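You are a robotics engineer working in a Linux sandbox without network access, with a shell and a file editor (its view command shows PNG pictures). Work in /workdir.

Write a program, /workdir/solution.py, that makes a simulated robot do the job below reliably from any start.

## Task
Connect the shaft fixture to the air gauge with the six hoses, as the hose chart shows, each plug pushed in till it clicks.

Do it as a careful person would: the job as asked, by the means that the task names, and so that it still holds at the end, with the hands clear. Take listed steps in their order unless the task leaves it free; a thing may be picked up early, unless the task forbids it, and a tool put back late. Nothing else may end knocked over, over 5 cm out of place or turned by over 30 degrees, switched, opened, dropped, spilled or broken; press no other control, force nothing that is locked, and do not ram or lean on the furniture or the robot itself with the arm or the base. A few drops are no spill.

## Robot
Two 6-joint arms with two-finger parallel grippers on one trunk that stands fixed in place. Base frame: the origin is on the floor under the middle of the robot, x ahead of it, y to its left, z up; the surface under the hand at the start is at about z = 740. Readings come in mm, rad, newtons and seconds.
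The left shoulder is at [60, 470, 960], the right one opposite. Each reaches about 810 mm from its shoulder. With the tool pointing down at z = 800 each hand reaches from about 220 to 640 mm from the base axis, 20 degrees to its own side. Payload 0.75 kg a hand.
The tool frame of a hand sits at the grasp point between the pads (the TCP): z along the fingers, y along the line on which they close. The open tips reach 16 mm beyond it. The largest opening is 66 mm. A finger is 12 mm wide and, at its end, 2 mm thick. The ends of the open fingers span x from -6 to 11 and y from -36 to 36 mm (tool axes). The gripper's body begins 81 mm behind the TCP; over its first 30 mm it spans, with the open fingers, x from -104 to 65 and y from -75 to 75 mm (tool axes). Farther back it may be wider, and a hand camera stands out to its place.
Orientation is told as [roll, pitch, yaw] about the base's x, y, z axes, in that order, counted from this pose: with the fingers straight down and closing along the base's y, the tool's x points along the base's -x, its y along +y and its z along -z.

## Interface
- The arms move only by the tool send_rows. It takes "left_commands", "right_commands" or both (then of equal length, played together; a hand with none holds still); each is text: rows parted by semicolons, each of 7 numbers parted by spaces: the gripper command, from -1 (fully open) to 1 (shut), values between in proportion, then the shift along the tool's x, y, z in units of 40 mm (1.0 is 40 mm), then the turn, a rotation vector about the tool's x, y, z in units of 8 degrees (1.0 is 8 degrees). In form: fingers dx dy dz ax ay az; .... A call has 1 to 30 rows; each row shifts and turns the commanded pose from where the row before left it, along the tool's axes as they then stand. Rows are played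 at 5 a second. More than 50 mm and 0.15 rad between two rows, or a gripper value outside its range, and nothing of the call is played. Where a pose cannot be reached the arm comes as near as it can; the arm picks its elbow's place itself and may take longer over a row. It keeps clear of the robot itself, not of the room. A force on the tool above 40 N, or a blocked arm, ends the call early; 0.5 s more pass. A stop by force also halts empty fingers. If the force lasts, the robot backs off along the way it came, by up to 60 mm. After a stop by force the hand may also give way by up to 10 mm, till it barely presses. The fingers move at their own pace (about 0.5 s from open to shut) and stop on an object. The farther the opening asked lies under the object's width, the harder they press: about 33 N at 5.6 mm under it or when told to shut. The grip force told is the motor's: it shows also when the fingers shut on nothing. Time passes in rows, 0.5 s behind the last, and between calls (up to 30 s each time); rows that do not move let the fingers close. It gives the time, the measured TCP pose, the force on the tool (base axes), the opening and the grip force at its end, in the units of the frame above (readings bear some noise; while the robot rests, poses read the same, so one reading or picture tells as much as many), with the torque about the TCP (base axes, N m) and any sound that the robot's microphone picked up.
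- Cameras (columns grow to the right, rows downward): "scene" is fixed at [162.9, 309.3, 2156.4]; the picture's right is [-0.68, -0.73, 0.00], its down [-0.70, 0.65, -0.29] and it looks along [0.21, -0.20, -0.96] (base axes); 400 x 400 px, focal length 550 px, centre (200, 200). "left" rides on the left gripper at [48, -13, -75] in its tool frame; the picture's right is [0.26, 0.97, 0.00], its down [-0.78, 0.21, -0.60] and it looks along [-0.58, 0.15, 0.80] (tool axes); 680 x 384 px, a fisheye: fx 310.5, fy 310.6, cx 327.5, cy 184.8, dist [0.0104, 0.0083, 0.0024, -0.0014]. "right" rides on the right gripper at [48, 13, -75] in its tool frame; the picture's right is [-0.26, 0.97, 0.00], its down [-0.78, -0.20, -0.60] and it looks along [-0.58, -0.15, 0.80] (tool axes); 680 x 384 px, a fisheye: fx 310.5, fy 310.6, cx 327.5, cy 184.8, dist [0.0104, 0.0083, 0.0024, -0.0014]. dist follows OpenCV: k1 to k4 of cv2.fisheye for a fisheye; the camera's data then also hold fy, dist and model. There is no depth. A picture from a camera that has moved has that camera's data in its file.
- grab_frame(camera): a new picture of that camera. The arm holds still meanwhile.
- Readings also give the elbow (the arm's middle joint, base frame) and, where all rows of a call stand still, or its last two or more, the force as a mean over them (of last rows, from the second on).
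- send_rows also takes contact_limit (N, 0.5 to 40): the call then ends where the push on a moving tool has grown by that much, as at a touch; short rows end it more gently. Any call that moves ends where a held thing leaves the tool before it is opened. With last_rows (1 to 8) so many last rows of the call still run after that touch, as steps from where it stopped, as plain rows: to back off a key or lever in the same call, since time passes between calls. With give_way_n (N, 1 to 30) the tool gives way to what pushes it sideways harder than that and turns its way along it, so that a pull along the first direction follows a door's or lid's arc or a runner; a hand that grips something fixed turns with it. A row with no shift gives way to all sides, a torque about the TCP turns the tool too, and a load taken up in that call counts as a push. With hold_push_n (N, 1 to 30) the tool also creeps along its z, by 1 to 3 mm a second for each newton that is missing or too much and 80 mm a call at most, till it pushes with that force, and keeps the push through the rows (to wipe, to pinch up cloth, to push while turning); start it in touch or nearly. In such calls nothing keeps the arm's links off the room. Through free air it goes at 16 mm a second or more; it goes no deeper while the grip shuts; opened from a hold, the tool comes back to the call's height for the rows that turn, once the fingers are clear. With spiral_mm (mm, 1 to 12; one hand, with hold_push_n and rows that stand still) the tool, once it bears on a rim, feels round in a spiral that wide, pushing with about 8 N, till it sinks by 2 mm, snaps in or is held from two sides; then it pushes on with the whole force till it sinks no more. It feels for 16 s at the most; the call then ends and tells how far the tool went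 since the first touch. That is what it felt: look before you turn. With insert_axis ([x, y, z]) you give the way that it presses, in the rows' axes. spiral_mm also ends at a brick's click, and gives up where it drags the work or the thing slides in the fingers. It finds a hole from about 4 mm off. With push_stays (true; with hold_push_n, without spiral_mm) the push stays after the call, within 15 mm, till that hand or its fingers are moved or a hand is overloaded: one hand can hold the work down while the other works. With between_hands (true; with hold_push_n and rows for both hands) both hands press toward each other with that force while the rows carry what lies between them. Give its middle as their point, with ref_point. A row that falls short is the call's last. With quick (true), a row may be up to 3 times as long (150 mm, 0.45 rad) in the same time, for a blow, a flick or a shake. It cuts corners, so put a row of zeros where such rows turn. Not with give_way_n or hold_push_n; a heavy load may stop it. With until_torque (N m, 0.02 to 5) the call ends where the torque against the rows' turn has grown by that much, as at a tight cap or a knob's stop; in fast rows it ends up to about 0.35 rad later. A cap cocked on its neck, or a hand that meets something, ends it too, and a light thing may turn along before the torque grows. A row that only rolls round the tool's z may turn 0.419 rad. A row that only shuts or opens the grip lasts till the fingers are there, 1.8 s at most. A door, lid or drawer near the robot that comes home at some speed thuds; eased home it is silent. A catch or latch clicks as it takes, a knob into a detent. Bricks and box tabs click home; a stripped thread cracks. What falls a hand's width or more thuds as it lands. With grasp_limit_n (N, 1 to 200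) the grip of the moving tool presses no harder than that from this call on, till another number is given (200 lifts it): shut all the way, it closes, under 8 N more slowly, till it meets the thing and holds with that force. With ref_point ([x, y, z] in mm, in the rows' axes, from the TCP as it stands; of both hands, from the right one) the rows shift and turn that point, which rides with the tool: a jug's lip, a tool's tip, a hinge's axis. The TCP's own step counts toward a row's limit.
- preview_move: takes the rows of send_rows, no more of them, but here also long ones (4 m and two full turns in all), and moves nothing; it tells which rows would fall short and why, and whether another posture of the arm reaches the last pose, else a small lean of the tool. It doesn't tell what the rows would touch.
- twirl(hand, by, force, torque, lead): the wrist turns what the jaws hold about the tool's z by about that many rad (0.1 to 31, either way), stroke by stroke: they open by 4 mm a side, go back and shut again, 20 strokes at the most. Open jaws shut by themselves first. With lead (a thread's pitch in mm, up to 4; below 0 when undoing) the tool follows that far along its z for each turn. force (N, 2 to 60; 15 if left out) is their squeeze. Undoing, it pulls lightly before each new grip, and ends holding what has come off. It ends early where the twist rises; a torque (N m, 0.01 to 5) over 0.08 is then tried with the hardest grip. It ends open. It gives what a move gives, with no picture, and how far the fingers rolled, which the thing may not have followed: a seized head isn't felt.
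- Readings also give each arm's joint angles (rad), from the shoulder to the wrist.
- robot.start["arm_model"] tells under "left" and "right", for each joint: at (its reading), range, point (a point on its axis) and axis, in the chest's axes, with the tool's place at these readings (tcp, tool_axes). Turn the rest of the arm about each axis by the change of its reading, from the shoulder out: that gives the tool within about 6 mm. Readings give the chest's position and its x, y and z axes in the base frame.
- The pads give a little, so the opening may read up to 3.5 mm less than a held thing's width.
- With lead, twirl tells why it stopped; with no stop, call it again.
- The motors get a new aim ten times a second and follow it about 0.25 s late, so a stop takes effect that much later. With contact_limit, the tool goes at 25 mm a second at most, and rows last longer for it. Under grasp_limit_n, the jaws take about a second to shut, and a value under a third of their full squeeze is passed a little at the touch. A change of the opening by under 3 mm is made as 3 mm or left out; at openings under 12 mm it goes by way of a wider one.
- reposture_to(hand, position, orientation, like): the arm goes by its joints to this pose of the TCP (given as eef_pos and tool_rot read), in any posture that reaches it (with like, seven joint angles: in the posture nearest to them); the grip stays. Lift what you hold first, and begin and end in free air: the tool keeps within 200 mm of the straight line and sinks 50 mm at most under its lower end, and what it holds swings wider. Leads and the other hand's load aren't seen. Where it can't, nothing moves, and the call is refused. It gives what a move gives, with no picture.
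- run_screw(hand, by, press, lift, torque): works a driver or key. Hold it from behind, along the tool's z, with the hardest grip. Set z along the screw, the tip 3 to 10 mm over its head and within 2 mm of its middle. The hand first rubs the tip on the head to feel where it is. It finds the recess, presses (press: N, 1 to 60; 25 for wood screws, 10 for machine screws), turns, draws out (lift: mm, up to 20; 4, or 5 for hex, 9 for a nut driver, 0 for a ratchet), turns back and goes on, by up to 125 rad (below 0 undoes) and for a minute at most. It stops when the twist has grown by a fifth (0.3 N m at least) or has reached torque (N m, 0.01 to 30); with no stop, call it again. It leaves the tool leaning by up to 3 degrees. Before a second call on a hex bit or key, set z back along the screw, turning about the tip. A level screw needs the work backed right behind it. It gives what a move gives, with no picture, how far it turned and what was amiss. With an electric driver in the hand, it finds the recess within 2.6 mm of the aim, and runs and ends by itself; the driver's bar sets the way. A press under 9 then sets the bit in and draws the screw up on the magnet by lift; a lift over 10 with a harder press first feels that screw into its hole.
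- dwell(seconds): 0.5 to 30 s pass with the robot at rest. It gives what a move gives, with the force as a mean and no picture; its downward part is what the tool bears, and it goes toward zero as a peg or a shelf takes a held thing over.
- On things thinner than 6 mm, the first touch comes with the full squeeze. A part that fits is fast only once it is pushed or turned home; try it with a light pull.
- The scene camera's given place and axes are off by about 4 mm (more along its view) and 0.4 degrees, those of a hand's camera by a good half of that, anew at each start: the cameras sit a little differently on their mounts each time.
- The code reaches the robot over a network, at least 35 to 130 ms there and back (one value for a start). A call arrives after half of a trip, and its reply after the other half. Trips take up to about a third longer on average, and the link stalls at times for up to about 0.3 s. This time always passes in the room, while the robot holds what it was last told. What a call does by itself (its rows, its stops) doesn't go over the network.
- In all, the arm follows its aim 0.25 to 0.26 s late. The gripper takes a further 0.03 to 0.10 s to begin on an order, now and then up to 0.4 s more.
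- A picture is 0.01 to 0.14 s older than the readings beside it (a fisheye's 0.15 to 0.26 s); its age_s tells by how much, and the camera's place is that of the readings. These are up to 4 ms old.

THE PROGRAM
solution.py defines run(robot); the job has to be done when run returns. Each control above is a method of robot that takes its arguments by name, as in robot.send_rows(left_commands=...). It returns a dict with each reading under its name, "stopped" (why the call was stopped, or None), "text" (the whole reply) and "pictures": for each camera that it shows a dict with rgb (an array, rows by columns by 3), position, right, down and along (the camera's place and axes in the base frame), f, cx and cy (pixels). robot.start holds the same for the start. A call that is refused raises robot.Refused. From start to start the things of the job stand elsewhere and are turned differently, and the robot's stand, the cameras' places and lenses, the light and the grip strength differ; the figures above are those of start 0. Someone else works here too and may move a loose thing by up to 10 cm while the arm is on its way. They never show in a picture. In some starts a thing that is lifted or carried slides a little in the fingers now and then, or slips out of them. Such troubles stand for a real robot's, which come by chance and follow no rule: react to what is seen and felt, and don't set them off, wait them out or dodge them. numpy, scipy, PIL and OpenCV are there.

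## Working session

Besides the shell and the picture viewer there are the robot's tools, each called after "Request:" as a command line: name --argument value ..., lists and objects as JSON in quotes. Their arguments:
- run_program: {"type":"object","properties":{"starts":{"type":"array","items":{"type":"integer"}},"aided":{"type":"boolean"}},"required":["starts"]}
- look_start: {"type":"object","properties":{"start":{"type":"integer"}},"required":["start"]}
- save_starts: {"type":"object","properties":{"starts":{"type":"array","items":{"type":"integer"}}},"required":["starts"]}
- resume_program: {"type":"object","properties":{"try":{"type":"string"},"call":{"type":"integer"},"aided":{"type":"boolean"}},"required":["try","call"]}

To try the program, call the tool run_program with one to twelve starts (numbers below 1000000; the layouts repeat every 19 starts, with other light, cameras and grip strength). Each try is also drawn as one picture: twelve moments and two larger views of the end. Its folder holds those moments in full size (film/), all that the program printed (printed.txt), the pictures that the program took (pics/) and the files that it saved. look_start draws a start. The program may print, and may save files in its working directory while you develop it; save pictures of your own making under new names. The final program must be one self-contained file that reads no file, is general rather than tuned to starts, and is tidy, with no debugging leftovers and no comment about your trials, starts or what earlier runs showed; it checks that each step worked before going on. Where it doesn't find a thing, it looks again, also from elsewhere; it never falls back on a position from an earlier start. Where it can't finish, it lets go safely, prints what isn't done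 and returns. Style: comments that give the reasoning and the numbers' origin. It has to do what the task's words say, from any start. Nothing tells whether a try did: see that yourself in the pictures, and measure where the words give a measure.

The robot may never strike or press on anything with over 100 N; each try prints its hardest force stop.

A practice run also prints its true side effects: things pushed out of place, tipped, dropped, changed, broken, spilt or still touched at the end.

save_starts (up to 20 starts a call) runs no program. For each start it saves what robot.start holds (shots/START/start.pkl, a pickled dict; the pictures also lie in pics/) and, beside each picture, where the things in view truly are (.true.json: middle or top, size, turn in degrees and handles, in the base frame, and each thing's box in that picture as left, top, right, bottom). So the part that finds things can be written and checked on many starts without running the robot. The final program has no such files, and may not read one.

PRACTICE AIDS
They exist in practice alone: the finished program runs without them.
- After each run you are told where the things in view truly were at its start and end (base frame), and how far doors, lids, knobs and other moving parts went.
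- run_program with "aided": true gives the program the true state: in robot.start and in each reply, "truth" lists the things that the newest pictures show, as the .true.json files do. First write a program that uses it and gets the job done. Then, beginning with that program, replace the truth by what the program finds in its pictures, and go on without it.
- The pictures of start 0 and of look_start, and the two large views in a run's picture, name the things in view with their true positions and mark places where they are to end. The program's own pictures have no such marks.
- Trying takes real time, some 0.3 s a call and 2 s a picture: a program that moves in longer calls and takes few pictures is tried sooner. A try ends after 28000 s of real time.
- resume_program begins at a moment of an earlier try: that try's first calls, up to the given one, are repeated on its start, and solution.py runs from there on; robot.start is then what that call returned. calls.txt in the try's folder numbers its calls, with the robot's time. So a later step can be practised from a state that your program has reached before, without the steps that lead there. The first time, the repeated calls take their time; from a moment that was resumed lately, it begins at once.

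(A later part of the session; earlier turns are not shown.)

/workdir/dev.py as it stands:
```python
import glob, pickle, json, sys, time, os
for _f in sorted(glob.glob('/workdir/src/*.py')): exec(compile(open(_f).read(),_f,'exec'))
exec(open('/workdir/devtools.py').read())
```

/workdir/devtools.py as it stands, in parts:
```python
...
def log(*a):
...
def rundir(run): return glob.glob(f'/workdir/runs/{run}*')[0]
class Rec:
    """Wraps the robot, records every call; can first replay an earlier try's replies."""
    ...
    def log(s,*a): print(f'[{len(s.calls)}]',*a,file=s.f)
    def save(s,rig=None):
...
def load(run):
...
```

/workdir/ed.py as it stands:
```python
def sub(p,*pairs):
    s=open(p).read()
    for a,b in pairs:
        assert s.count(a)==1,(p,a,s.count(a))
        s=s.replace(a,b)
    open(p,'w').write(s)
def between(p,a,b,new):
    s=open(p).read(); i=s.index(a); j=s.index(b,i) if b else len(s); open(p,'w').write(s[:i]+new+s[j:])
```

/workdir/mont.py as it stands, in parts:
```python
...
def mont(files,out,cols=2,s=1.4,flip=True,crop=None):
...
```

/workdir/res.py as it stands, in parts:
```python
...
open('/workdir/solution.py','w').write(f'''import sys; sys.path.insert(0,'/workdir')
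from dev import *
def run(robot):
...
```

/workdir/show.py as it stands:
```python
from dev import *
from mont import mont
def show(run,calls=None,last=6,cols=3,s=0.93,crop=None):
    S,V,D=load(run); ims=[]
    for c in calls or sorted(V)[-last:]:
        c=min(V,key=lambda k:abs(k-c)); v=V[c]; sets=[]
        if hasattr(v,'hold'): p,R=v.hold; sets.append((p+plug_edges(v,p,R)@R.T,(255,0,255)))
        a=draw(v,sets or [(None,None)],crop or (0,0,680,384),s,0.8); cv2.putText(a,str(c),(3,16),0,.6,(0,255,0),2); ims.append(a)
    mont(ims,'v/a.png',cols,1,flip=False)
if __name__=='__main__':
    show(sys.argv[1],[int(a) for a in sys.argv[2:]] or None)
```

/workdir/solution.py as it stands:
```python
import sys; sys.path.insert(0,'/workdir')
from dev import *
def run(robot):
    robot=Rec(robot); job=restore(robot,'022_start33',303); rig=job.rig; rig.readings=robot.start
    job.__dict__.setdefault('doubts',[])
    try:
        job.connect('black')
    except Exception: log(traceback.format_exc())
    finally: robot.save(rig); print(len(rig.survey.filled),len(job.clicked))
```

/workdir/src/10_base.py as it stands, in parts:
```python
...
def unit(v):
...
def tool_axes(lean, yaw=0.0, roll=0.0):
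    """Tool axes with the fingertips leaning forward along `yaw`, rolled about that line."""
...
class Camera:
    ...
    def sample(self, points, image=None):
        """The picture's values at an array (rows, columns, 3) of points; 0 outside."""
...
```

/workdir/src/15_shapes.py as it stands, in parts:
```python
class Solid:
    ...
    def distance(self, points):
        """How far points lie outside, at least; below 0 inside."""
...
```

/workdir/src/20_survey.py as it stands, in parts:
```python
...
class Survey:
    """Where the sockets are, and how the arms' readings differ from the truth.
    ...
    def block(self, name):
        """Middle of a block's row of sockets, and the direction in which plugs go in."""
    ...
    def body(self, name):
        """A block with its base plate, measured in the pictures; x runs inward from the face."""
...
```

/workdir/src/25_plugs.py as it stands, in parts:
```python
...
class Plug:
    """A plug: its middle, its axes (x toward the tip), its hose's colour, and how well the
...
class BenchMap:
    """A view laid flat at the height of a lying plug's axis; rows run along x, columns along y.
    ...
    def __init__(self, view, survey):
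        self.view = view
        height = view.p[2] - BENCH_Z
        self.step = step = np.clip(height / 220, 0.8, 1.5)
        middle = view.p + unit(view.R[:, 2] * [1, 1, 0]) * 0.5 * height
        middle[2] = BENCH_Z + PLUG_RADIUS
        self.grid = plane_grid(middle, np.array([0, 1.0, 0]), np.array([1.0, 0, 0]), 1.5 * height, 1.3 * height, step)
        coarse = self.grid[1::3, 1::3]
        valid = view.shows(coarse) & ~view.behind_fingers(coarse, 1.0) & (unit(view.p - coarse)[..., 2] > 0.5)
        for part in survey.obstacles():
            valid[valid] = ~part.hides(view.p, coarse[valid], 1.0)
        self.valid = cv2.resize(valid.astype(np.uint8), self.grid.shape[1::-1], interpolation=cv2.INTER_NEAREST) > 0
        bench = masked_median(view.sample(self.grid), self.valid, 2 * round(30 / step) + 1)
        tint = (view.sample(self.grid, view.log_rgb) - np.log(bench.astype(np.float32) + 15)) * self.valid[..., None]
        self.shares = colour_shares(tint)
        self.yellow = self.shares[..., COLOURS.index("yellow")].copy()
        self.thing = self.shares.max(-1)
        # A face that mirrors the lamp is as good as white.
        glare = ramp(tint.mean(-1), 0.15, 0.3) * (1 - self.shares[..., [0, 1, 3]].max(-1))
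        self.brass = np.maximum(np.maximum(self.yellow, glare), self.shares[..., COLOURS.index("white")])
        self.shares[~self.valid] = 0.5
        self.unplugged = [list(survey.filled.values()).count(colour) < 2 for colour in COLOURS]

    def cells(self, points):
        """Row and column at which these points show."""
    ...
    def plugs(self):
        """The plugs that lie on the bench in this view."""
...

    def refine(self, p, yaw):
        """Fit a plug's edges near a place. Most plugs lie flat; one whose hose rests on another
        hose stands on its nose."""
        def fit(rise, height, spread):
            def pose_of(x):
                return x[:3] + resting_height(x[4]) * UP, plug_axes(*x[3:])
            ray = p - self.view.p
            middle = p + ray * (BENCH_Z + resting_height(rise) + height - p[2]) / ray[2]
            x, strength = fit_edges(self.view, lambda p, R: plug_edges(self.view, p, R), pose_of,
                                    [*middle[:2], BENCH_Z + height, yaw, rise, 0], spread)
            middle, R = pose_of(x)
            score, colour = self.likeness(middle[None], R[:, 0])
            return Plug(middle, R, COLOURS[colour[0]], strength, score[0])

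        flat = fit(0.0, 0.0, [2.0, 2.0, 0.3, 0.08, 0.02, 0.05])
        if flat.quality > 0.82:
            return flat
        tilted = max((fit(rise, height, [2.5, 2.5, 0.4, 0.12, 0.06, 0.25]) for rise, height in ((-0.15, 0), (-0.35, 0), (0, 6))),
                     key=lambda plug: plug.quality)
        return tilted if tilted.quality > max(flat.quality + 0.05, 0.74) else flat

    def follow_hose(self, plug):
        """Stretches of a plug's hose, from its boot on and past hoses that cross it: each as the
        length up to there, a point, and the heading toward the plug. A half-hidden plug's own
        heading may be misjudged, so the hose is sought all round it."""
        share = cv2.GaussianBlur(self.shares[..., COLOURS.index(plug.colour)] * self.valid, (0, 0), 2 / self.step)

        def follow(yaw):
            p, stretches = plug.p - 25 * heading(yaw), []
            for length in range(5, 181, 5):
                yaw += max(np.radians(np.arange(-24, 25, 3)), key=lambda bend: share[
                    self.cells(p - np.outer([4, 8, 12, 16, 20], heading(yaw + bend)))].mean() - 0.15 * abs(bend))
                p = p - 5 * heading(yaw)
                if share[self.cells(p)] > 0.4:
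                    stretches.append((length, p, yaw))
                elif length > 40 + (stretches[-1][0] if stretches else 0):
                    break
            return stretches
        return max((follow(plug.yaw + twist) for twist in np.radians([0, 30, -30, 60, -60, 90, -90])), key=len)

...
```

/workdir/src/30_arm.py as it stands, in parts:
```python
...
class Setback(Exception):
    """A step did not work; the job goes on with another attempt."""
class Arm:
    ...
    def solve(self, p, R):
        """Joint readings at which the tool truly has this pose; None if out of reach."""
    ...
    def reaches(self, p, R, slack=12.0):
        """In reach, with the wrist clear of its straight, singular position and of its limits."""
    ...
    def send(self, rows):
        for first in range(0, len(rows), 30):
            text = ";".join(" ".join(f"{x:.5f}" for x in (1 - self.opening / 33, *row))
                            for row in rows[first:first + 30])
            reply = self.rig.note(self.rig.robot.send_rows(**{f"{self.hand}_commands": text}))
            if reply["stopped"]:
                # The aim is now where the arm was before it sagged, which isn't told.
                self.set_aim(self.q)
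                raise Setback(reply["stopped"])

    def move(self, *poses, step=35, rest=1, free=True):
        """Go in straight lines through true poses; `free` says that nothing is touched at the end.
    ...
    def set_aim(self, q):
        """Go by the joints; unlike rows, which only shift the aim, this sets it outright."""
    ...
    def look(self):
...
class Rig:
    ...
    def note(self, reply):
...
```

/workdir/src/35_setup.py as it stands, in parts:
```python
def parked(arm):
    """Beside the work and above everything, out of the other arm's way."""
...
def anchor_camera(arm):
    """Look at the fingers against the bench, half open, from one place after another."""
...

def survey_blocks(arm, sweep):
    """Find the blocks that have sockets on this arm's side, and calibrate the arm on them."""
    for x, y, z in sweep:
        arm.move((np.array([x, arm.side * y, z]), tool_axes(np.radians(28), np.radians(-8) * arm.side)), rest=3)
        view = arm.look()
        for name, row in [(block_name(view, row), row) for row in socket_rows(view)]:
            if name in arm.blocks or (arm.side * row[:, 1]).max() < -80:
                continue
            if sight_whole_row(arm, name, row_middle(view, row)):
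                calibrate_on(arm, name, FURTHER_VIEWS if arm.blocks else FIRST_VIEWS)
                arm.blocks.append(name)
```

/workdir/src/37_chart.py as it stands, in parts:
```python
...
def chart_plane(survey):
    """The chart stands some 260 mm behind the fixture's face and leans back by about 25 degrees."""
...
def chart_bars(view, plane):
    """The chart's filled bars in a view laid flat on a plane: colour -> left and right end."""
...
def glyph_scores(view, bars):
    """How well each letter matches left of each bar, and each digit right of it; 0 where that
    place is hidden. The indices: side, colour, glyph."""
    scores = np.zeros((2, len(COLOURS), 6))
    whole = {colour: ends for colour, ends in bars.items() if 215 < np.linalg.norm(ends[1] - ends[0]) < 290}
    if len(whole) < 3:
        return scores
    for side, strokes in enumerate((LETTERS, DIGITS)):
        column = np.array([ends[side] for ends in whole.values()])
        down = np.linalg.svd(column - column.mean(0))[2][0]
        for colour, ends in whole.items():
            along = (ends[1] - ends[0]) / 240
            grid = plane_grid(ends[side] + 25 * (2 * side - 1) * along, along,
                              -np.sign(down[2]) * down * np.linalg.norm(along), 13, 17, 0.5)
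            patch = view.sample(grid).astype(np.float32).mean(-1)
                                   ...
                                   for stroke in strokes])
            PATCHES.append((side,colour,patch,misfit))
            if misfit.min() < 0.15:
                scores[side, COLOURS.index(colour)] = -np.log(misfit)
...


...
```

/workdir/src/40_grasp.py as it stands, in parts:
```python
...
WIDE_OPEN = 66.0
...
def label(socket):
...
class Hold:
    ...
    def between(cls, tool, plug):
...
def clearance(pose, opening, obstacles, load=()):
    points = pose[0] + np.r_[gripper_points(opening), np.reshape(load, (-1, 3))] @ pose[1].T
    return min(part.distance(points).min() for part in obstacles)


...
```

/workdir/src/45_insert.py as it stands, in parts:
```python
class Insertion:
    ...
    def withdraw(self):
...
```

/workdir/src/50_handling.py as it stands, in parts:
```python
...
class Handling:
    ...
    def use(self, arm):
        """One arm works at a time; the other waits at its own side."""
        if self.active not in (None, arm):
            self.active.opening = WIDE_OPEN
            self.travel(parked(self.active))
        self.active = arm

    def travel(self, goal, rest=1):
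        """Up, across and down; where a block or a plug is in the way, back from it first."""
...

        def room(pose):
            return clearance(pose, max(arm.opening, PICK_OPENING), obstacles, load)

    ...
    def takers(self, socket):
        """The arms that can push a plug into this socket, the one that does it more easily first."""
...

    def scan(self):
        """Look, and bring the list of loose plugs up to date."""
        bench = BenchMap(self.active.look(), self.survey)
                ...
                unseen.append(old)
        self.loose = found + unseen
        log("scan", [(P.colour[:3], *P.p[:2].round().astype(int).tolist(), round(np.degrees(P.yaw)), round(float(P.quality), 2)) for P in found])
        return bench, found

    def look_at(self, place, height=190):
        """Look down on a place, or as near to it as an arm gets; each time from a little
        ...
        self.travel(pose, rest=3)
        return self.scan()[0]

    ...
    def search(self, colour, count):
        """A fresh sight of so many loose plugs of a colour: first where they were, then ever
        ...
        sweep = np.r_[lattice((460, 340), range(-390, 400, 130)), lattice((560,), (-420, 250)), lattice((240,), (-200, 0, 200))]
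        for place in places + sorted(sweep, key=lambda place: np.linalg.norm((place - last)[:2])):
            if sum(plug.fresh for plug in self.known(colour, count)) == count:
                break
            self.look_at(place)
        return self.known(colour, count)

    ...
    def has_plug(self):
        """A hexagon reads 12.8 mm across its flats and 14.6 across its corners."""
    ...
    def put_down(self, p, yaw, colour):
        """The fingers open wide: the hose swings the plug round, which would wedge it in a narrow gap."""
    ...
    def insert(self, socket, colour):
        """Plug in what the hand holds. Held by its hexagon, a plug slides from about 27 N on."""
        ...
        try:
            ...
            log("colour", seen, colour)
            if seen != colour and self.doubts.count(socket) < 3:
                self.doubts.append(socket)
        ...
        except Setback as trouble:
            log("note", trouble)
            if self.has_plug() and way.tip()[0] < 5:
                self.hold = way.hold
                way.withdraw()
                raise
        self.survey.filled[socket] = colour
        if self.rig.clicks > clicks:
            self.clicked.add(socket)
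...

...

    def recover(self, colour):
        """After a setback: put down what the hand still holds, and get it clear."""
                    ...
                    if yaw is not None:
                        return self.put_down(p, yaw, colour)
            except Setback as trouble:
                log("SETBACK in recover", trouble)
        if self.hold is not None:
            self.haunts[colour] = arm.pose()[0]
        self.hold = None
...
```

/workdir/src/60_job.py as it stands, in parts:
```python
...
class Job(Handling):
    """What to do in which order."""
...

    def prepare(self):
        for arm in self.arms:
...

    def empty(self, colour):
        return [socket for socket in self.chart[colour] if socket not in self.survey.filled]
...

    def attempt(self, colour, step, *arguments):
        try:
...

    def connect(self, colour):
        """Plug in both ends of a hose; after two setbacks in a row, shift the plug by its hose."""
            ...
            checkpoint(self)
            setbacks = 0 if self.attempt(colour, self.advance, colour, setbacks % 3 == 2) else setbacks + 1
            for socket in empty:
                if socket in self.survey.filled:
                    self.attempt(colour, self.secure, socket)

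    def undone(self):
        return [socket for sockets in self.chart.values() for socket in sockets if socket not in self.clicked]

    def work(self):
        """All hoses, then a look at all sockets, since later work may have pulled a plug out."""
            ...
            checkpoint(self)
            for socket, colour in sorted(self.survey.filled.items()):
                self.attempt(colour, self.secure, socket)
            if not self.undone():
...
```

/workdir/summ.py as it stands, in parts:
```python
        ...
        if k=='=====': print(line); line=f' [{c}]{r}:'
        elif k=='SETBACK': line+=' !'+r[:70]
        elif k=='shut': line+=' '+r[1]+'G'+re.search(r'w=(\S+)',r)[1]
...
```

```bash
cd /workdir; python - <<'E'
from ed import *
sub('src/37_chart.py',('            PATCHES.append((side,colour,patch,misfit))\n',''),
('''    """How well each letter matches left of each bar, and each digit right of it; 0 where that
    place is hidden. The indices: side, colour, glyph."""''','''    """How well each letter matches left of each bar, and each digit right of it; 0 where that
    place is hidden. The indices: side, colour, glyph. The right glyph misfits by 0.02 to 0.06."""'''))
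open('src/37_chart.py','a').write('''

def read_chart(arm):
    """Colour -> its socket on the fixture and on the gauge. The camera looks through the gap
    between the fingers, which lies 9 degrees to the side; the gauge's tower may hide the
    numbers, so the views go round to the left till the reading leaves no doubt."""
    plane, scores = chart_plane(arm.rig.survey), 0
    target = plane[0]
    for y, z in ((110, 1000), (170, 1010), (250, 1000), (60, 1030), (330, 980), (140, 950), (20, 970)):
        yaw = np.arctan2(target[1] - y, target[0] - 300) - np.radians(9) * arm.side
        pose = np.array([370.0, y, z]), tool_axes(np.radians(18), yaw)
        if not arm.reaches(*pose):
            continue
        arm.move(pose, rest=3)
        view = arm.look()
        bars = chart_bars(view, plane)
        if len(bars) >= 3:
            target = np.mean(list(bars.values()), axis=(0, 1))
        scores = scores + glyph_scores(view, bars)
        (letters, first_lead), (digits, second_lead) = map(best_order, scores)
        log("note", "chart", letters, digits, round(first_lead, 2), round(second_lead, 2), len(bars))
        if min(first_lead, second_lead) > 0.45:
            return {colour: (("fixture", letter), ("gauge", digit)) for colour, letter, digit in zip(COLOURS, letters, digits)}
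    raise Setback("the chart can't be read")
''')
between('src/60_job.py','    def prepare(self):','    def empty(','''    def attempt(self, step, *arguments):
        """Do a step; after a setback, get the hand clear. Tells whether the step worked."""
        try:
            step(*arguments)
            return True
        except Setback as trouble:
            print(f"Setback: {trouble}.")
        try:
            self.recover()
        except Setback as trouble:
            print(f"Setback while getting clear: {trouble}.")
        return False

    # ---- getting to know the bench

    def prepare(self):
        """Find the sockets and the plugs, calibrate both arms on the way, and read the chart."""
        for arm in self.arms:
            arm.set_aim(arm.solve(*parked(arm)))
        for sweep in SWEEPS:
            for arm in self.arms:
                self.attempt(self.explore, arm, sweep)
            if all(self.takers((name, index)) for name in Survey.BLOCK for index in range(6)):
                break
        else:
            raise Setback("not all sockets were found within reach")
        if not any(self.attempt(self.study_chart) for _ in range(2)):
            raise Setback("without the chart no hose can be connected")

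    def explore(self, arm, sweep):
        self.use(arm)
        if arm.hand not in self.survey.anchors:
            anchor_camera(arm)
        survey_blocks(arm, sweep)
        if arm.blocks:
            for x, y in ((400, 330), (430, 200), (380, 40)):
                self.travel((np.array([x, arm.side * y, 980.0]), tool_axes(0.0)), rest=3)
                self.scan()

    def study_chart(self):
        self.use(self.rig.arms["left"])
        self.chart = read_chart(self.active)

''')
between('src/60_job.py','    def attempt(self, colour, step','    def connect(','')
sub('src/60_job.py',('self.attempt(colour, self.advance, colour,','self.attempt(self.advance, colour,'),
 ('''                    self.attempt(colour, self.secure, socket)

    def undone''','''                    self.attempt(self.secure, socket)

    def undone'''),
 ('''            for socket, colour in sorted(self.survey.filled.items()):
                self.attempt(colour, self.secure, socket)''','''            for socket in sorted(self.survey.filled):
                self.attempt(self.secure, socket)'''),
 ('return [socket for sockets in self.chart.values() for socket in sockets if socket not in self.clicked]',
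  'return [(name, index) for name in Survey.BLOCK for index in range(6) if (name, index) not in self.clicked]'))
open('src/60_job.py','a').write('''
    def finish(self):
        """Leave the hands open and clear of the work, and say how the job stands."""
        if self.active is not None:
            any(self.attempt(self.park) for _ in range(3))
        if self.undone():
            print("Not done: no plug has clicked into socket", ", ".join(map(label, self.undone())))
        else:
            print("Done: all twelve plugs have clicked in.")


def run(robot):
    job = Job(robot)
    try:
        job.prepare()
        job.work()
    except Setback as trouble:
        print(f"Giving up: {trouble}.")
    job.finish()
''')
sub('src/50_handling.py',('''            self.active.opening = WIDE_OPEN
            self.travel(parked(self.active))
        self.active = arm
''','''            self.park()
        self.active = arm

    def park(self):
        self.active.opening = WIDE_OPEN
        self.travel(parked(self.active))
'''),
('def recover(self, colour):','def recover(self):'),
('return self.put_down(p, yaw, colour)\n            except','return self.put_down(p, yaw, plug.colour)\n            except'),
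('''                log("SETBACK in recover", trouble)
''','''                print(f"Setback while laying the plug down: {trouble}.")
'''),
('self.haunts[colour] = arm.pose()[0]','self.haunts[self.origin[0].colour] = arm.pose()[0]'),
('''            log("note", trouble)
            if self.has_plug() and way.tip()[0] < 5:
                self.hold = way.hold
                way.withdraw()
                raise
''','''            if self.has_plug() and way.tip()[0] < 5:
                self.hold = way.hold
                way.withdraw()
                raise
            print(f"Setback at socket {label(socket)}: {trouble}.")
'''),
('''        def room(pose):
            return clearance''','''        def room(pose):
            return clearance'''))
sub('src/40_grasp.py',('return min(part.distance(points).min() for part in obstacles)','return min((part.distance(points).min() for part in obstacles), default=np.inf)'))
sub('src/30_arm.py',('''            reply = self.rig.note(self.rig.robot.send_rows(**{f"{self.hand}_commands": text}))
            if reply["stopped"]:
                # The aim is now where the arm was before it sagged, which isn't told.
                self.set_aim(self.q)
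                raise Setback(reply["stopped"])
''','''            try:
                stopped = self.rig.note(self.rig.robot.send_rows(**{f"{self.hand}_commands": text}))["stopped"]
            except self.rig.robot.Refused as refusal:
                stopped = f"refused, {refusal}"
            if stopped:
                # The aim is now where the arm was before it sagged, which isn't told.
                self.set_aim(self.q)
                raise Setback(stopped)
'''))
sub('src/35_setup.py',('''def survey_blocks(arm, sweep):''','''# Places from which an arm looks for the blocks, with y toward its own side; the later sets are
# only used if the earlier ones left a socket without an arm for it.
SWEEPS = (((330, 200, 860), (330, 40, 860)),
          ((300, 120, 880), (360, -10, 870), (300, 290, 880)),
          ((370, 260, 850), (370, 150, 850), (280, 0, 860), (380, 70, 880)))


def survey_blocks(arm, sweep):'''))
sub('summ.py',("elif k=='SETBACK': line+=' !'+r[:70]","elif k.upper().startswith(('SETBACK','GIVING','NOT')) and k!='note': line+=' !'+r[:70]"))
E
cat > flow.py <<'E'
import sys; sys.path.insert(0,'/workdir')
import dev
def run(robot):
    robot=dev.Rec(robot); jobs=[]; init=dev.Job.__init__; dev.print=dev.log
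    def hook(s,r): init(s,r); jobs.append(s)
    dev.Job.__init__=hook
    try: dev.run(robot)
    except Exception: dev.log(dev.traceback.format_exc())
    finally: robot.save(jobs[0].rig); print(len(jobs[0].survey.filled),len(jobs[0].clicked))
E
sed -i "s/^from dev import \*$/from dev import *\nimport dev; dev.print=log/" res.py; cat res.py
cat > build.py <<'E'
import glob,re,sys
parts=[open('/workdir/head.txt').read().rstrip('\n')]
for i,f in enumerate(sorted(glob.glob('/workdir/src/*.py'))):
    L=[l for l in open(f).read().split('\n') if not re.match(r'\s*(log\(|trace\(|checkpoint\(|view\.hold = )',l)]
    parts.append('\n'.join(L).strip('\n'))
text=parts[0]+'\n'+'\n\n\n'.join(parts[1:])+'\n'
compile(text,'solution.py','exec'); open(sys.argv[1] if len(sys.argv)>1 else '/workdir/solution.py','w').write(text); print(text.count('\n'),'lines')
E
echo '"""Connect the shaft fixture to the air gauge."""' > head.txt; python build.py /tmp/s.py; python -m pyflakes /tmp/s.py 2>&1 | head; cat t42.py t43.py
```

```text
import sys
run,call,body=sys.argv[1],sys.argv[2],(sys.argv[3] if len(sys.argv)>3 else "job.work()")
open('/workdir/solution.py','w').write(f'''import sys; sys.path.insert(0,'/workdir')
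from dev import *
import dev; dev.print=log
def run(robot):
    robot=Rec(robot); job=restore(robot,'{run}',{call}); rig=job.rig; rig.readings=robot.start
    job.__dict__.setdefault('doubts',[])
    try:
        {body}
    except Exception: log(traceback.format_exc())
    finally: robot.save(rig); print(len(rig.survey.filled),len(job.clicked))
''')
2018 lines
python3.13: No module named pyflakes
from dev import *
from mont import mont
run=sys.argv[1]; S,V,D=load(run); ims=[]
job=pickle.load(open(f'{rundir(run)}/ck{sys.argv[2]}.pkl','rb'))
old=Plug(np.array([float(a) for a in sys.argv[3].split(',')[:2]]+[747]),plug_axes(np.radians(float(sys.argv[3].split(',')[2]))),'x')
for c in map(int,sys.argv[4:]):
    v=V[c]; t=time.time(); b=BenchMap(v,job.survey); F=b.plugs(); t=time.time()-t
    P=b.refine(old.p,old.yaw)
    f=lambda P:(P.colour,P.p.round(1).tolist(),round(np.degrees(P.yaw)),round(np.degrees(np.arcsin(P.R[2,0]))),round(float(P.strength),2),round(float(P.likeness),2))
    print(c,round(t,1),[f(Q) for Q in F if np.linalg.norm(Q.p-old.p)<30],'track',f(P))
    ims.append(draw(v,[(P.p+plug_edges(v,P.p,P.R)@P.R.T,(255,0,255))],None,2.5))
mont(ims,'v/a.png',len(ims),1,flip=False)
from dev import *
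from mont import mont
ims=[]
for run,ck,calls in (('022_start33',303,(305,307,311)),('022_start32',400,(402,406)),('022_start34',413,(415,))):
    S,V,D=load(run); job=pickle.load(open(f'{rundir(run)}/ck{ck}.pkl','rb'))
    for c in calls:
        c=min(V,key=lambda k:abs(k-c)); v=V[c]; b=BenchMap(v,job.survey); sets=[]
        for P in b.plugs():
            T=b.follow_hose(P)
            if T: sets.append((np.array([[p,p+4*heading(y)] for _,p,y in T]),(255,0,255)))
        ims.append(draw(v,sets or [(None,None)],(100,0,480,330),1.3))
mont(ims,'v/a.png',3,1,flip=False)
```

```bash
cd /workdir; python summ.py 026; python summ.py 022_start33; python -c "
from show import *
show('026',[60,100,140,150,160,164],cols=2,s=1)"
```

```text
026_start33

 [0] black: {E [526, -83] -45} {tug [497, -54] -45} rG3.8
 [18] black: {E [484, -201] -52} rG12.8 {the plug sits badly in the fingers} ! the plug sits badly in the fingers put
 [64] black: {6 [452, -232] -52} rG14.5 p snap@27 d=16.2 done
 [144] black: {E [522, -214] 108} ! the black hose is out of reach
 [164] black: {E [520, -210] 120} ! the black hose is out of reach
 [168] black: {E [519, -209] 122} ! the black hose is out of reach
 [172] black: {E [518, -208] 127} ! the black hose is out of reach
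 [176] black: {E [518, -208] 127} ! the black hose is out of reach
 [180] black: {E [519, -208] 127} ! the black hose is out of reach
 [184] black: {E [518, -208] 127} ! the black hose is out of reach
022_start33

 [59] start: {order ['red', 'blu', 'whi', 'bla', 'yel', 'gre'] 3.7}
 [59] red: {A [407, 79] 32} lG14.5 p snap@29 d=17. done
 [98] red: {2 [471, 32] 17} rG14.5 p snap@23 d=14.9 done {order ['blu', 'whi', 'bla', 'yel', 'gre'] 1.9}
 [130] blue: {B [405, -162] 13} rG14.5 put
 [149] blue: {B [398, 74] 42} lG14.5 p snap@29 d=15.9 done
 [184] blue: {1 [417, -218] -65} rG14.5 p snap@27 d=17.1 done {order ['whi', 'bla', 'yel', 'gre'] 0.9}
 [218] white: {F [489, -312] -19} rG14.5 p p snap@23 d=14.7 done
 [266] white: {5 [468, -365] -57} rG14.5 p snap@27 d=17.6 done {order ['bla', 'yel', 'gre'] 0.3}
 [303] black: {E [526, -83] -45} ! the black plug is out of reach
 [307] black: {E [526, -82] -44} ! the black plug is out of reach
 [313] black: {E [525, -83] -45} ! the black plug is out of reach
 [319] black: {E [526, -82] -42} ! the black plug is out of reach
 [323] black: {E [527, -83] -49} ! the black plug is out of reach
 [329] black: {E [526, -83] -42} ! the black plug is out of reach
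 [335] black: {E [526, -83] -49} ! the black plug is out of reach
 [347] black: {E [526, -83] -45} ! the black plug is out of reach
 [351] black: {E [525, -82] -46} ! the black plug is out of reach {order ['yel', 'gre'] 0.0}
 [363] yellow: {4 [467, 138] -7} lG14.5 put
 [383] yellow: {C [476, 193] 20} lG14.5 p snap@20 d=13.9 done
 [417] yellow: {4 [422, -46] -27} rG14.5 p snap@23 d=13.5 done {order ['gre'] 0}
 [449] green: {3 [387, -377] 22} rG14.2 p snap@27 d=16.8 done
 [486] green: {D [411, -433] -55} rG14.5 p snap@25 d=16.5 done
 [526] check: done done done
```

View /workdir/v/a.png

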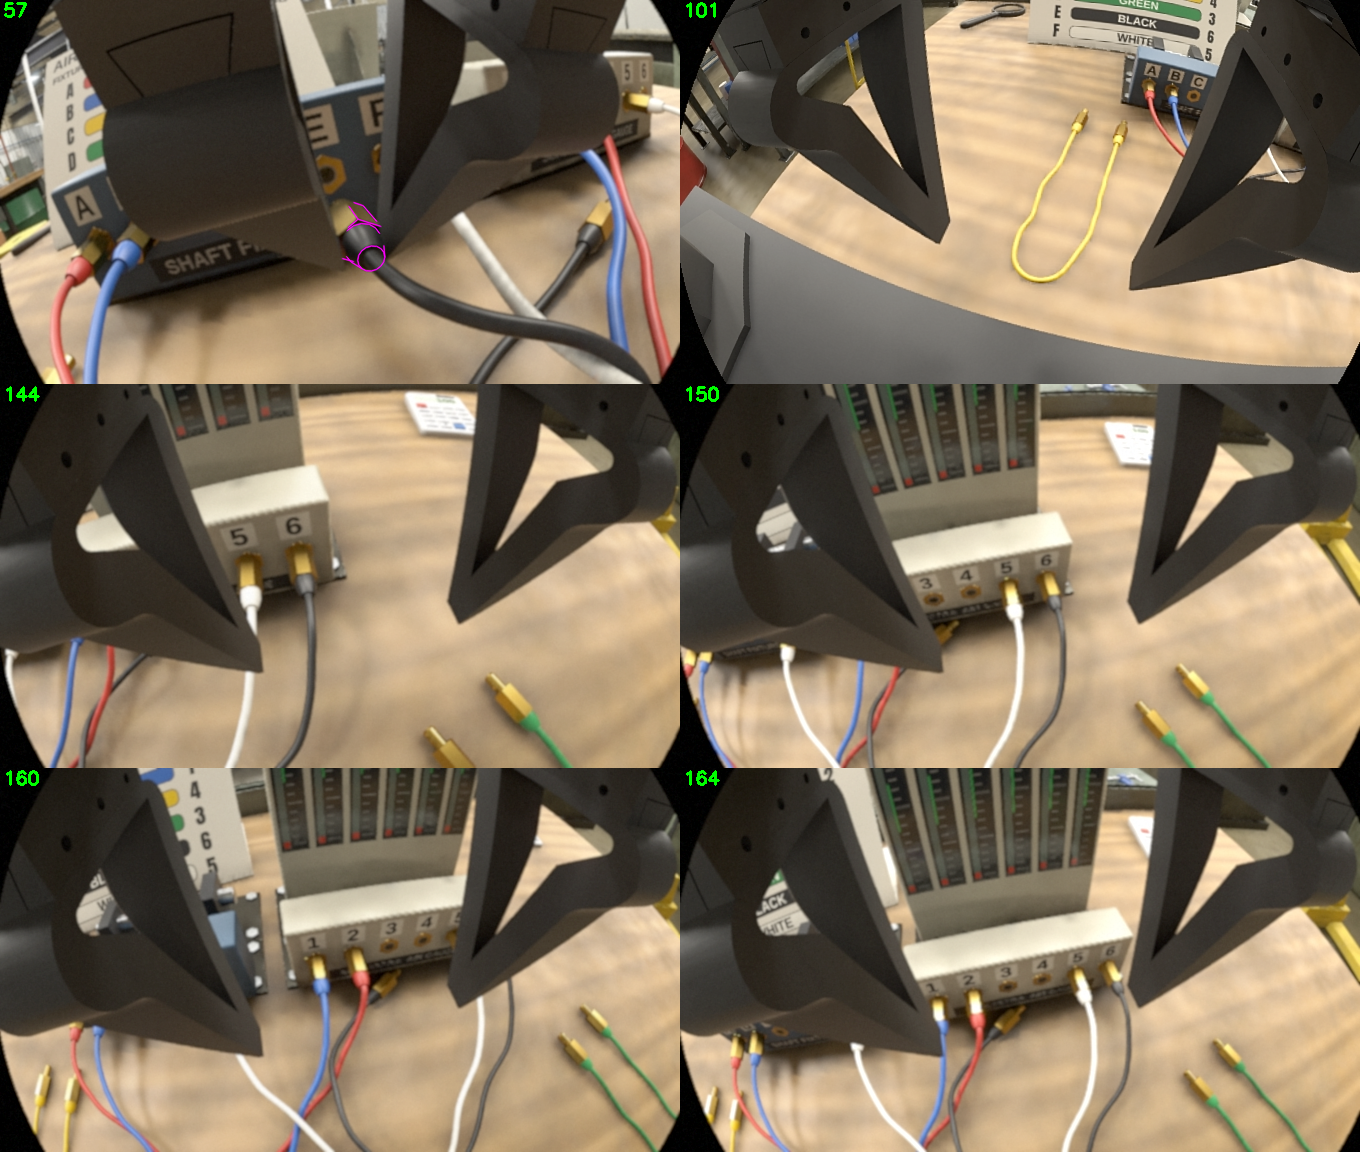

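```bash
cd /workdir; python - <<'E'
from ed import *
sub('src/25_plugs.py',('''        self.shares[~self.valid] = 0.5
''','''        # A hose may go on where the view is blocked, but not inside a block.
        self.shares[~self.valid] = 0.5
        for name in survey.known:
            self.shares[~self.valid & (survey.body(name)[0].distance(self.grid) < 0)] = 0
'''),('np.radians([0, 30, -30, 60, -60, 90, -90])), key=len)','np.radians(sorted(range(-150, 181, 30), key=abs))), key=len)'))
E
python t42.py 026 164 518,-204,-54 150 156 160 164 168 172 2>&1 | tail; python - <<'E'
from dev import *
S,V,D=load('026'); print([c for c in V if c>140])
E
```

```text
150 0.7 [] track ('yellow', [518.8, -209.7, 747.0], -56, 0, 0.66, 0.0)
156 0.9 [] track ('black', [518.2, -208.4, 746.9], -56, 0, 0.72, -0.05)
160 1.4 [] track ('black', [518.1, -206.5, 747.1], -57, 0, 0.61, -0.01)
164 1.1 [] track ('black', [519.4, -209.2, 747.2], -56, -1, 0.69, 0.09)
168 0.9 [] track ('black', [519.0, -208.9, 747.0], -54, 0, 0.69, 0.02)
172 0.8 [] track ('black', [519.0, -209.1, 747.0], -55, 0, 0.69, 0.1)
[144, 146, 148, 150, 152, 154, 156, 158, 160, 162, 164, 166, 168, 170, 172, 174, 176, 178, 180, 182, 184, 186, 188]
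```

```bash
cd /workdir; cat > t47.py <<'E'
from dev import *
from mont import mont
run=sys.argv[1]; S,V,D=load(run); ims=[]
job=pickle.load(open(f'{rundir(run)}/ck{sys.argv[2]}.pkl','rb'))
x,y,yaw=map(float,sys.argv[3].split(',')); 
for c in map(int,sys.argv[4:]):
    v=V[c]; b=BenchMap(v,job.survey); P=b.refine(np.array([x,y,747.]),np.radians(yaw))
    r,k=b.cells(P.p); n=int(60/b.step)
    pal=np.array([(0,0,255),(255,0,0),(0,220,255),(0,200,0),(60,60,60),(255,255,255)],float)
    A=v.sample(b.grid)[...,::-1]; B=(b.shares@pal+(1-b.shares.sum(-1,keepdims=True)).clip(0)*[110,150,180]).clip(0,255); B[~b.valid]=(200,0,200)
    for im in (A,B):
        im=cv2.copyMakeBorder(im.astype(np.uint8),n,n,n,n,0)[r:r+2*n,k:k+2*n][::-1,::-1]; ims.append(cv2.resize(im,(330,330),interpolation=cv2.INTER_CUBIC))
    side=unit(np.cross(P.p-v.p,P.R[:,0]))
    f=lambda part:b.cells(P.p+part[:,:1]*P.R[:,0]+part[:,1:2]*side)
    print(c,P.colour,round(P.strength,2),round(P.likeness,2),'valid',[b.valid[f(q)].mean().round(2) for q in (b.HEXAGON,b.NIPPLE,b.BOOT)],'brass',b.brass[f(b.HEXAGON)].mean().round(2),'boot',b.shares[f(b.BOOT)].mean(0),'around',b.thing[f(b.BESIDE)].mean().round(2))
mont(ims,'v/a.png',4,1,flip=False)
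E
python t47.py 026 164 518,-206,-54 156 160 164 172
```

```text
156 black 0.72 -0.11 valid [np.float64(1.0), np.float64(1.0), np.float64(1.0)] brass 0.82 boot [0.   0.1  0.   0.   0.22 0.16] around 0.65
160 black 0.69 0.01 valid [np.float64(0.95), np.float64(0.83), np.float64(1.0)] brass 0.83 boot [0.1  0.   0.   0.   0.44 0.03] around 0.29
164 black 0.69 0.12 valid [np.float64(1.0), np.float64(1.0), np.float64(1.0)] brass 0.93 boot [0.   0.   0.   0.   0.61 0.06] around 0.38
172 black 0.69 0.1 valid [np.float64(1.0), np.float64(1.0), np.float64(1.0)] brass 0.95 boot [0.   0.   0.   0.08 0.6  0.06] around 0.39
```

View /workdir/v/a.png

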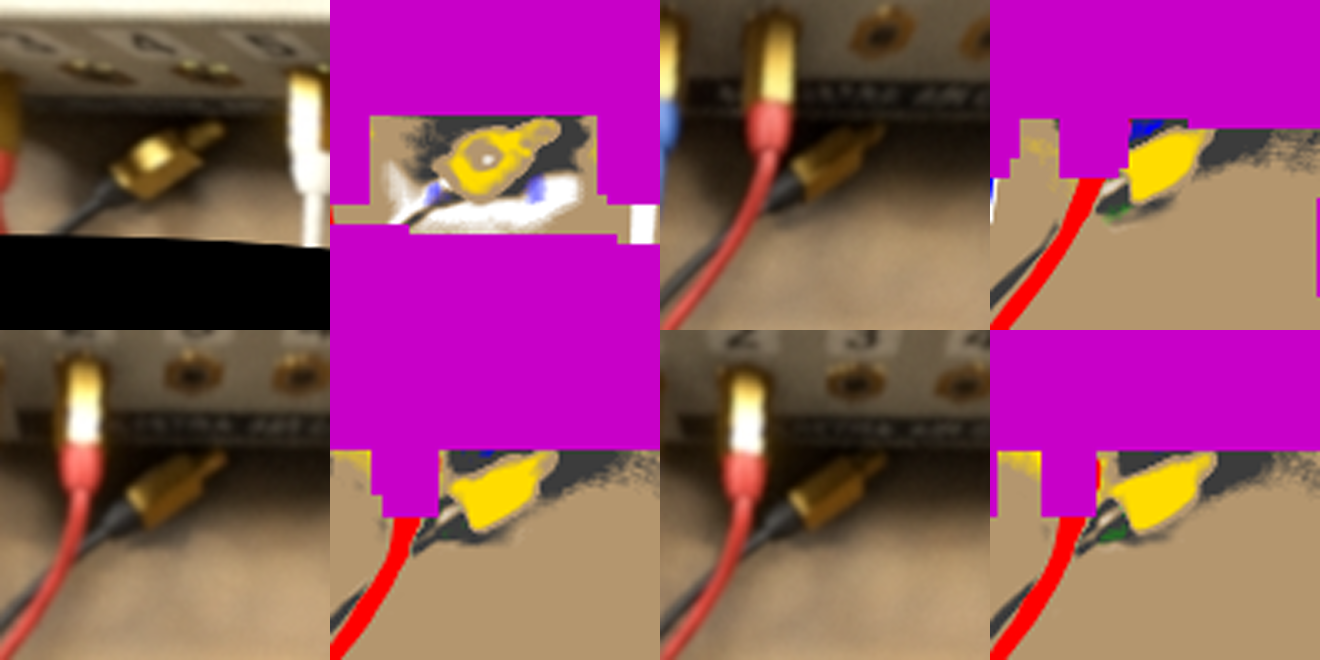

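```bash
cd /workdir; python - <<'E'
from ed import *
sub('src/25_plugs.py',('''    def refine(self, p, yaw):''','''    def strays(self, colour, known):
        """Bodies of brass with a plug's edges that are none of the known plugs. Their boots are
        hidden or in deep shadow, so they may well be of the colour that is missing."""
        size = (2 * round(5 / self.step) + 1,) * 2
        body = (cv2.blur(self.brass, size) > 0.7) & (cv2.blur(self.yellow, size) > 0.3)
        count, labels = cv2.connectedComponents(body.astype(np.uint8))
        found = []
        for points in (self.grid[labels == k] for k in range(1, count)):
            p = points.mean(0)
            if not 40 < len(points) * self.step ** 2 < 500 or any(np.linalg.norm(plug.p - p) < 20 for plug in known + found):
                continue
            axis = np.linalg.svd(points - p, full_matrices=False)[2][0]
            fits = [self.refine(p, np.arctan2(axis[1], axis[0]) + twist) for twist in (0, 0.4, -0.4, np.pi, np.pi + 0.4, np.pi - 0.4)]
            fits = [plug for plug in fits if not self.solid[self.cells(plug.p - 35 * plug.R[:, 0])]]
            plug = max(fits, key=lambda plug: plug.quality, default=None)
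            if plug and plug.strength > 0.62 and (plug.colour == colour or plug.likeness < 0.25):
                found.append(Plug(plug.p, plug.R, colour, plug.strength))
        return found

    def refine(self, p, yaw):'''),
('''        self.shares[~self.valid] = 0.5
        for name in survey.known:
            self.shares[~self.valid & (survey.body(name)[0].distance(self.grid) < 0)] = 0
''','''        self.solid = np.any([survey.body(name)[0].distance(self.grid) < 0 for name in survey.known], axis=0)
        self.shares[~self.valid] = 0.5
        self.shares[self.solid] = 0
'''))
sub('src/50_handling.py',('''    def scan(self):
        """Look, and bring the list of loose plugs up to date."""''','''    def scan(self, missing=None):
        """Look, and bring the list of loose plugs up to date; `missing` is a colour that was
        already sought in vain."""'''),
('''        self.loose = found + unseen
''','''        if missing:
            found += bench.strays(missing, found + unseen)
        self.loose = found + unseen
'''),
('def look_at(self, place, height=190):','def look_at(self, place, height=190, missing=None):'),
('return self.scan()[0]','return self.scan(missing)[0]'),
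('''        for place in places + sorted(sweep, key=lambda place: np.linalg.norm((place - last)[:2])):''','''        for tries, place in enumerate(places + sorted(sweep, key=lambda place: np.linalg.norm((place - last)[:2]))):'''),
('''            self.look_at(place)
        return self.known''','''            self.look_at(place, missing=colour if tries >= 2 else None)
        return self.known'''),
('''            if seen != colour and self.doubts.count(socket) < 3:''','''            if seen != colour and (self.doubts.count(socket) < 3 or self.origin[0].likeness < 0.45):'''))
E
cat > t48.py <<'E'
from dev import *
import re
# false strays over all scans of some runs
for run in sys.argv[1:]:
    S,V,D=load(run); cks=sorted(int(re.search(r'ck(\d+)',f)[1]) for f in glob.glob(rundir(run)+'/ck*.pkl'))
    scans=[int(m) for m in re.findall(r'\[(\d+)\] scan',open(rundir(run)+'/out.txt').read())]; out=[]; t0=time.time()
    for c in scans:
        k=[x for x in cks if x<=c]
        if not k: continue
        job=pickle.load(open(f'{rundir(run)}/ck{k[-1]}.pkl','rb')); b=BenchMap(V[c],job.survey); F=b.plugs()
        for P in b.strays('black',F):
            near=min([(np.linalg.norm(Q.p-P.p).round(),Q.colour) for Q in job.loose],default=None)
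            out.append(f"{c}:{P.p[:2].round().astype(int).tolist()},{round(np.degrees(P.yaw))},{P.strength:.2f},{near[0]:.0f}{near[1][:3]},T{len(b.follow_hose(P))}")
    print(run,len(scans),round(time.time()-t0),' '.join(out))
E
python t48.py 026 & python t48.py 022_start34; wait
```

```text
022_start34 53 123 99:[475, -58],1,0.78,1bla,T11 116:[347, 196],158,0.64,184red,T0 156:[474, -59],2,0.73,1bla,T12 176:[474, -6],12,0.65,6bla,T2 176:[549, 258],10,0.73,4yel,T1 178:[471, -438],-149,0.68,6gre,T0 205:[474, -59],2,0.73,1bla,T14 208:[473, -59],180,0.71,1bla,T10 240:[475, -59],1,0.74,1bla,T12 594:[452, -152],-35,0.71,4blu,T21
026 59 151 26:[485, -201],-49,0.69,3bla,T21 30:[409, -424],31,0.62,5gre,T2 39:[444, -132],-94,0.72,80bla,T22 39:[484, -199],-79,0.74,7bla,T5 64:[503, -203],-71,0.68,58bla,T12 66:[503, -204],-76,0.73,57bla,T30 68:[502, -204],-74,0.74,56bla,T15 70:[503, -204],-74,0.73,57bla,T19 72:[476, 191],-4,0.62,2yel,T0 72:[503, -204],-75,0.73,58bla,T31 74:[387, -375],22,0.63,3gre,T0 74:[498, -201],-66,0.73,55bla,T30 76:[408, -424],27,0.65,6gre,T1 78:[387, -371],29,0.62,6gre,T0 80:[502, -204],-73,0.75,56bla,T26 82:[504, -203],-68,0.66,58bla,T17 84:[501, -201],-53,0.63,57bla,T8 89:[516, -205],-31,0.71,68bla,T30 94:[387, -377],22,0.68,2gre,T0 94:[501, -203],-76,0.65,56bla,T13 98:[502, -203],-71,0.70,57bla,T4 114:[502, -203],-71,0.66,56bla,T10 152:[387, -377],20,0.68,1gre,T0 154:[520, -210],-54,0.67,20yel,T6 156:[516, -209],110,0.68,17yel,T2 160:[474, 190],176,0.63,4yel,T0 160:[520, -210],-55,0.69,20yel,T22 162:[388, -375],22,0.62,3gre,T0 162:[405, -422],43,0.62,7gre,T0 164:[520, -210],-58,0.70,2bla,T12 166:[519, -210],-56,0.68,2bla,T8 168:[519, -210],-56,0.70,1bla,T15 170:[519, -210],-56,0.68,2bla,T10 172:[519, -210],-56,0.69,7bla,T14 174:[519, -210],-56,0.66,8bla,T12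 176:[519, -210],-58,0.68,1bla,T10 178:[519, -210],-55,0.67,1bla,T10 180:[456, 133],2,0.63,10yel,T0 180:[519, -210],-53,0.69,3bla,T12 182:[519, -210],-56,0.68,3bla,T7 184:[519, -210],-59,0.68,2bla,T12 186:[519, -210],-56,0.69,2bla,T10 188:[456, 135],-4,0.62,5yel,T0 188:[519, -210],-57,0.69,2bla,T13
```

```bash
cd /workdir; python - <<'E'
from ed import *
sub('src/25_plugs.py',('''            if plug and plug.strength > 0.62 and (plug.colour == colour or plug.likeness < 0.25):
                found.append(Plug(plug.p, plug.R, colour, plug.strength))
        return found
''','''            if plug and plug.strength > 0.62 and (plug.colour == colour or plug.likeness < 0.25):
                found.append(Plug(plug.p, plug.R, colour, plug.strength))
        return [plug for plug in found if len(self.follow_hose(plug)) >= 5]
'''),('''        """Bodies of brass with a plug's edges that are none of the known plugs. Their boots are
        hidden or in deep shadow, so they may well be of the colour that is missing."""''','''        """Plugs of a colour whose boots are hidden or in deep shadow: bodies of brass with a
        plug's edges that are none of the known plugs and that have such a hose near them."""'''))
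E
cp flow.py solution.py
```

```text
(no output)
```

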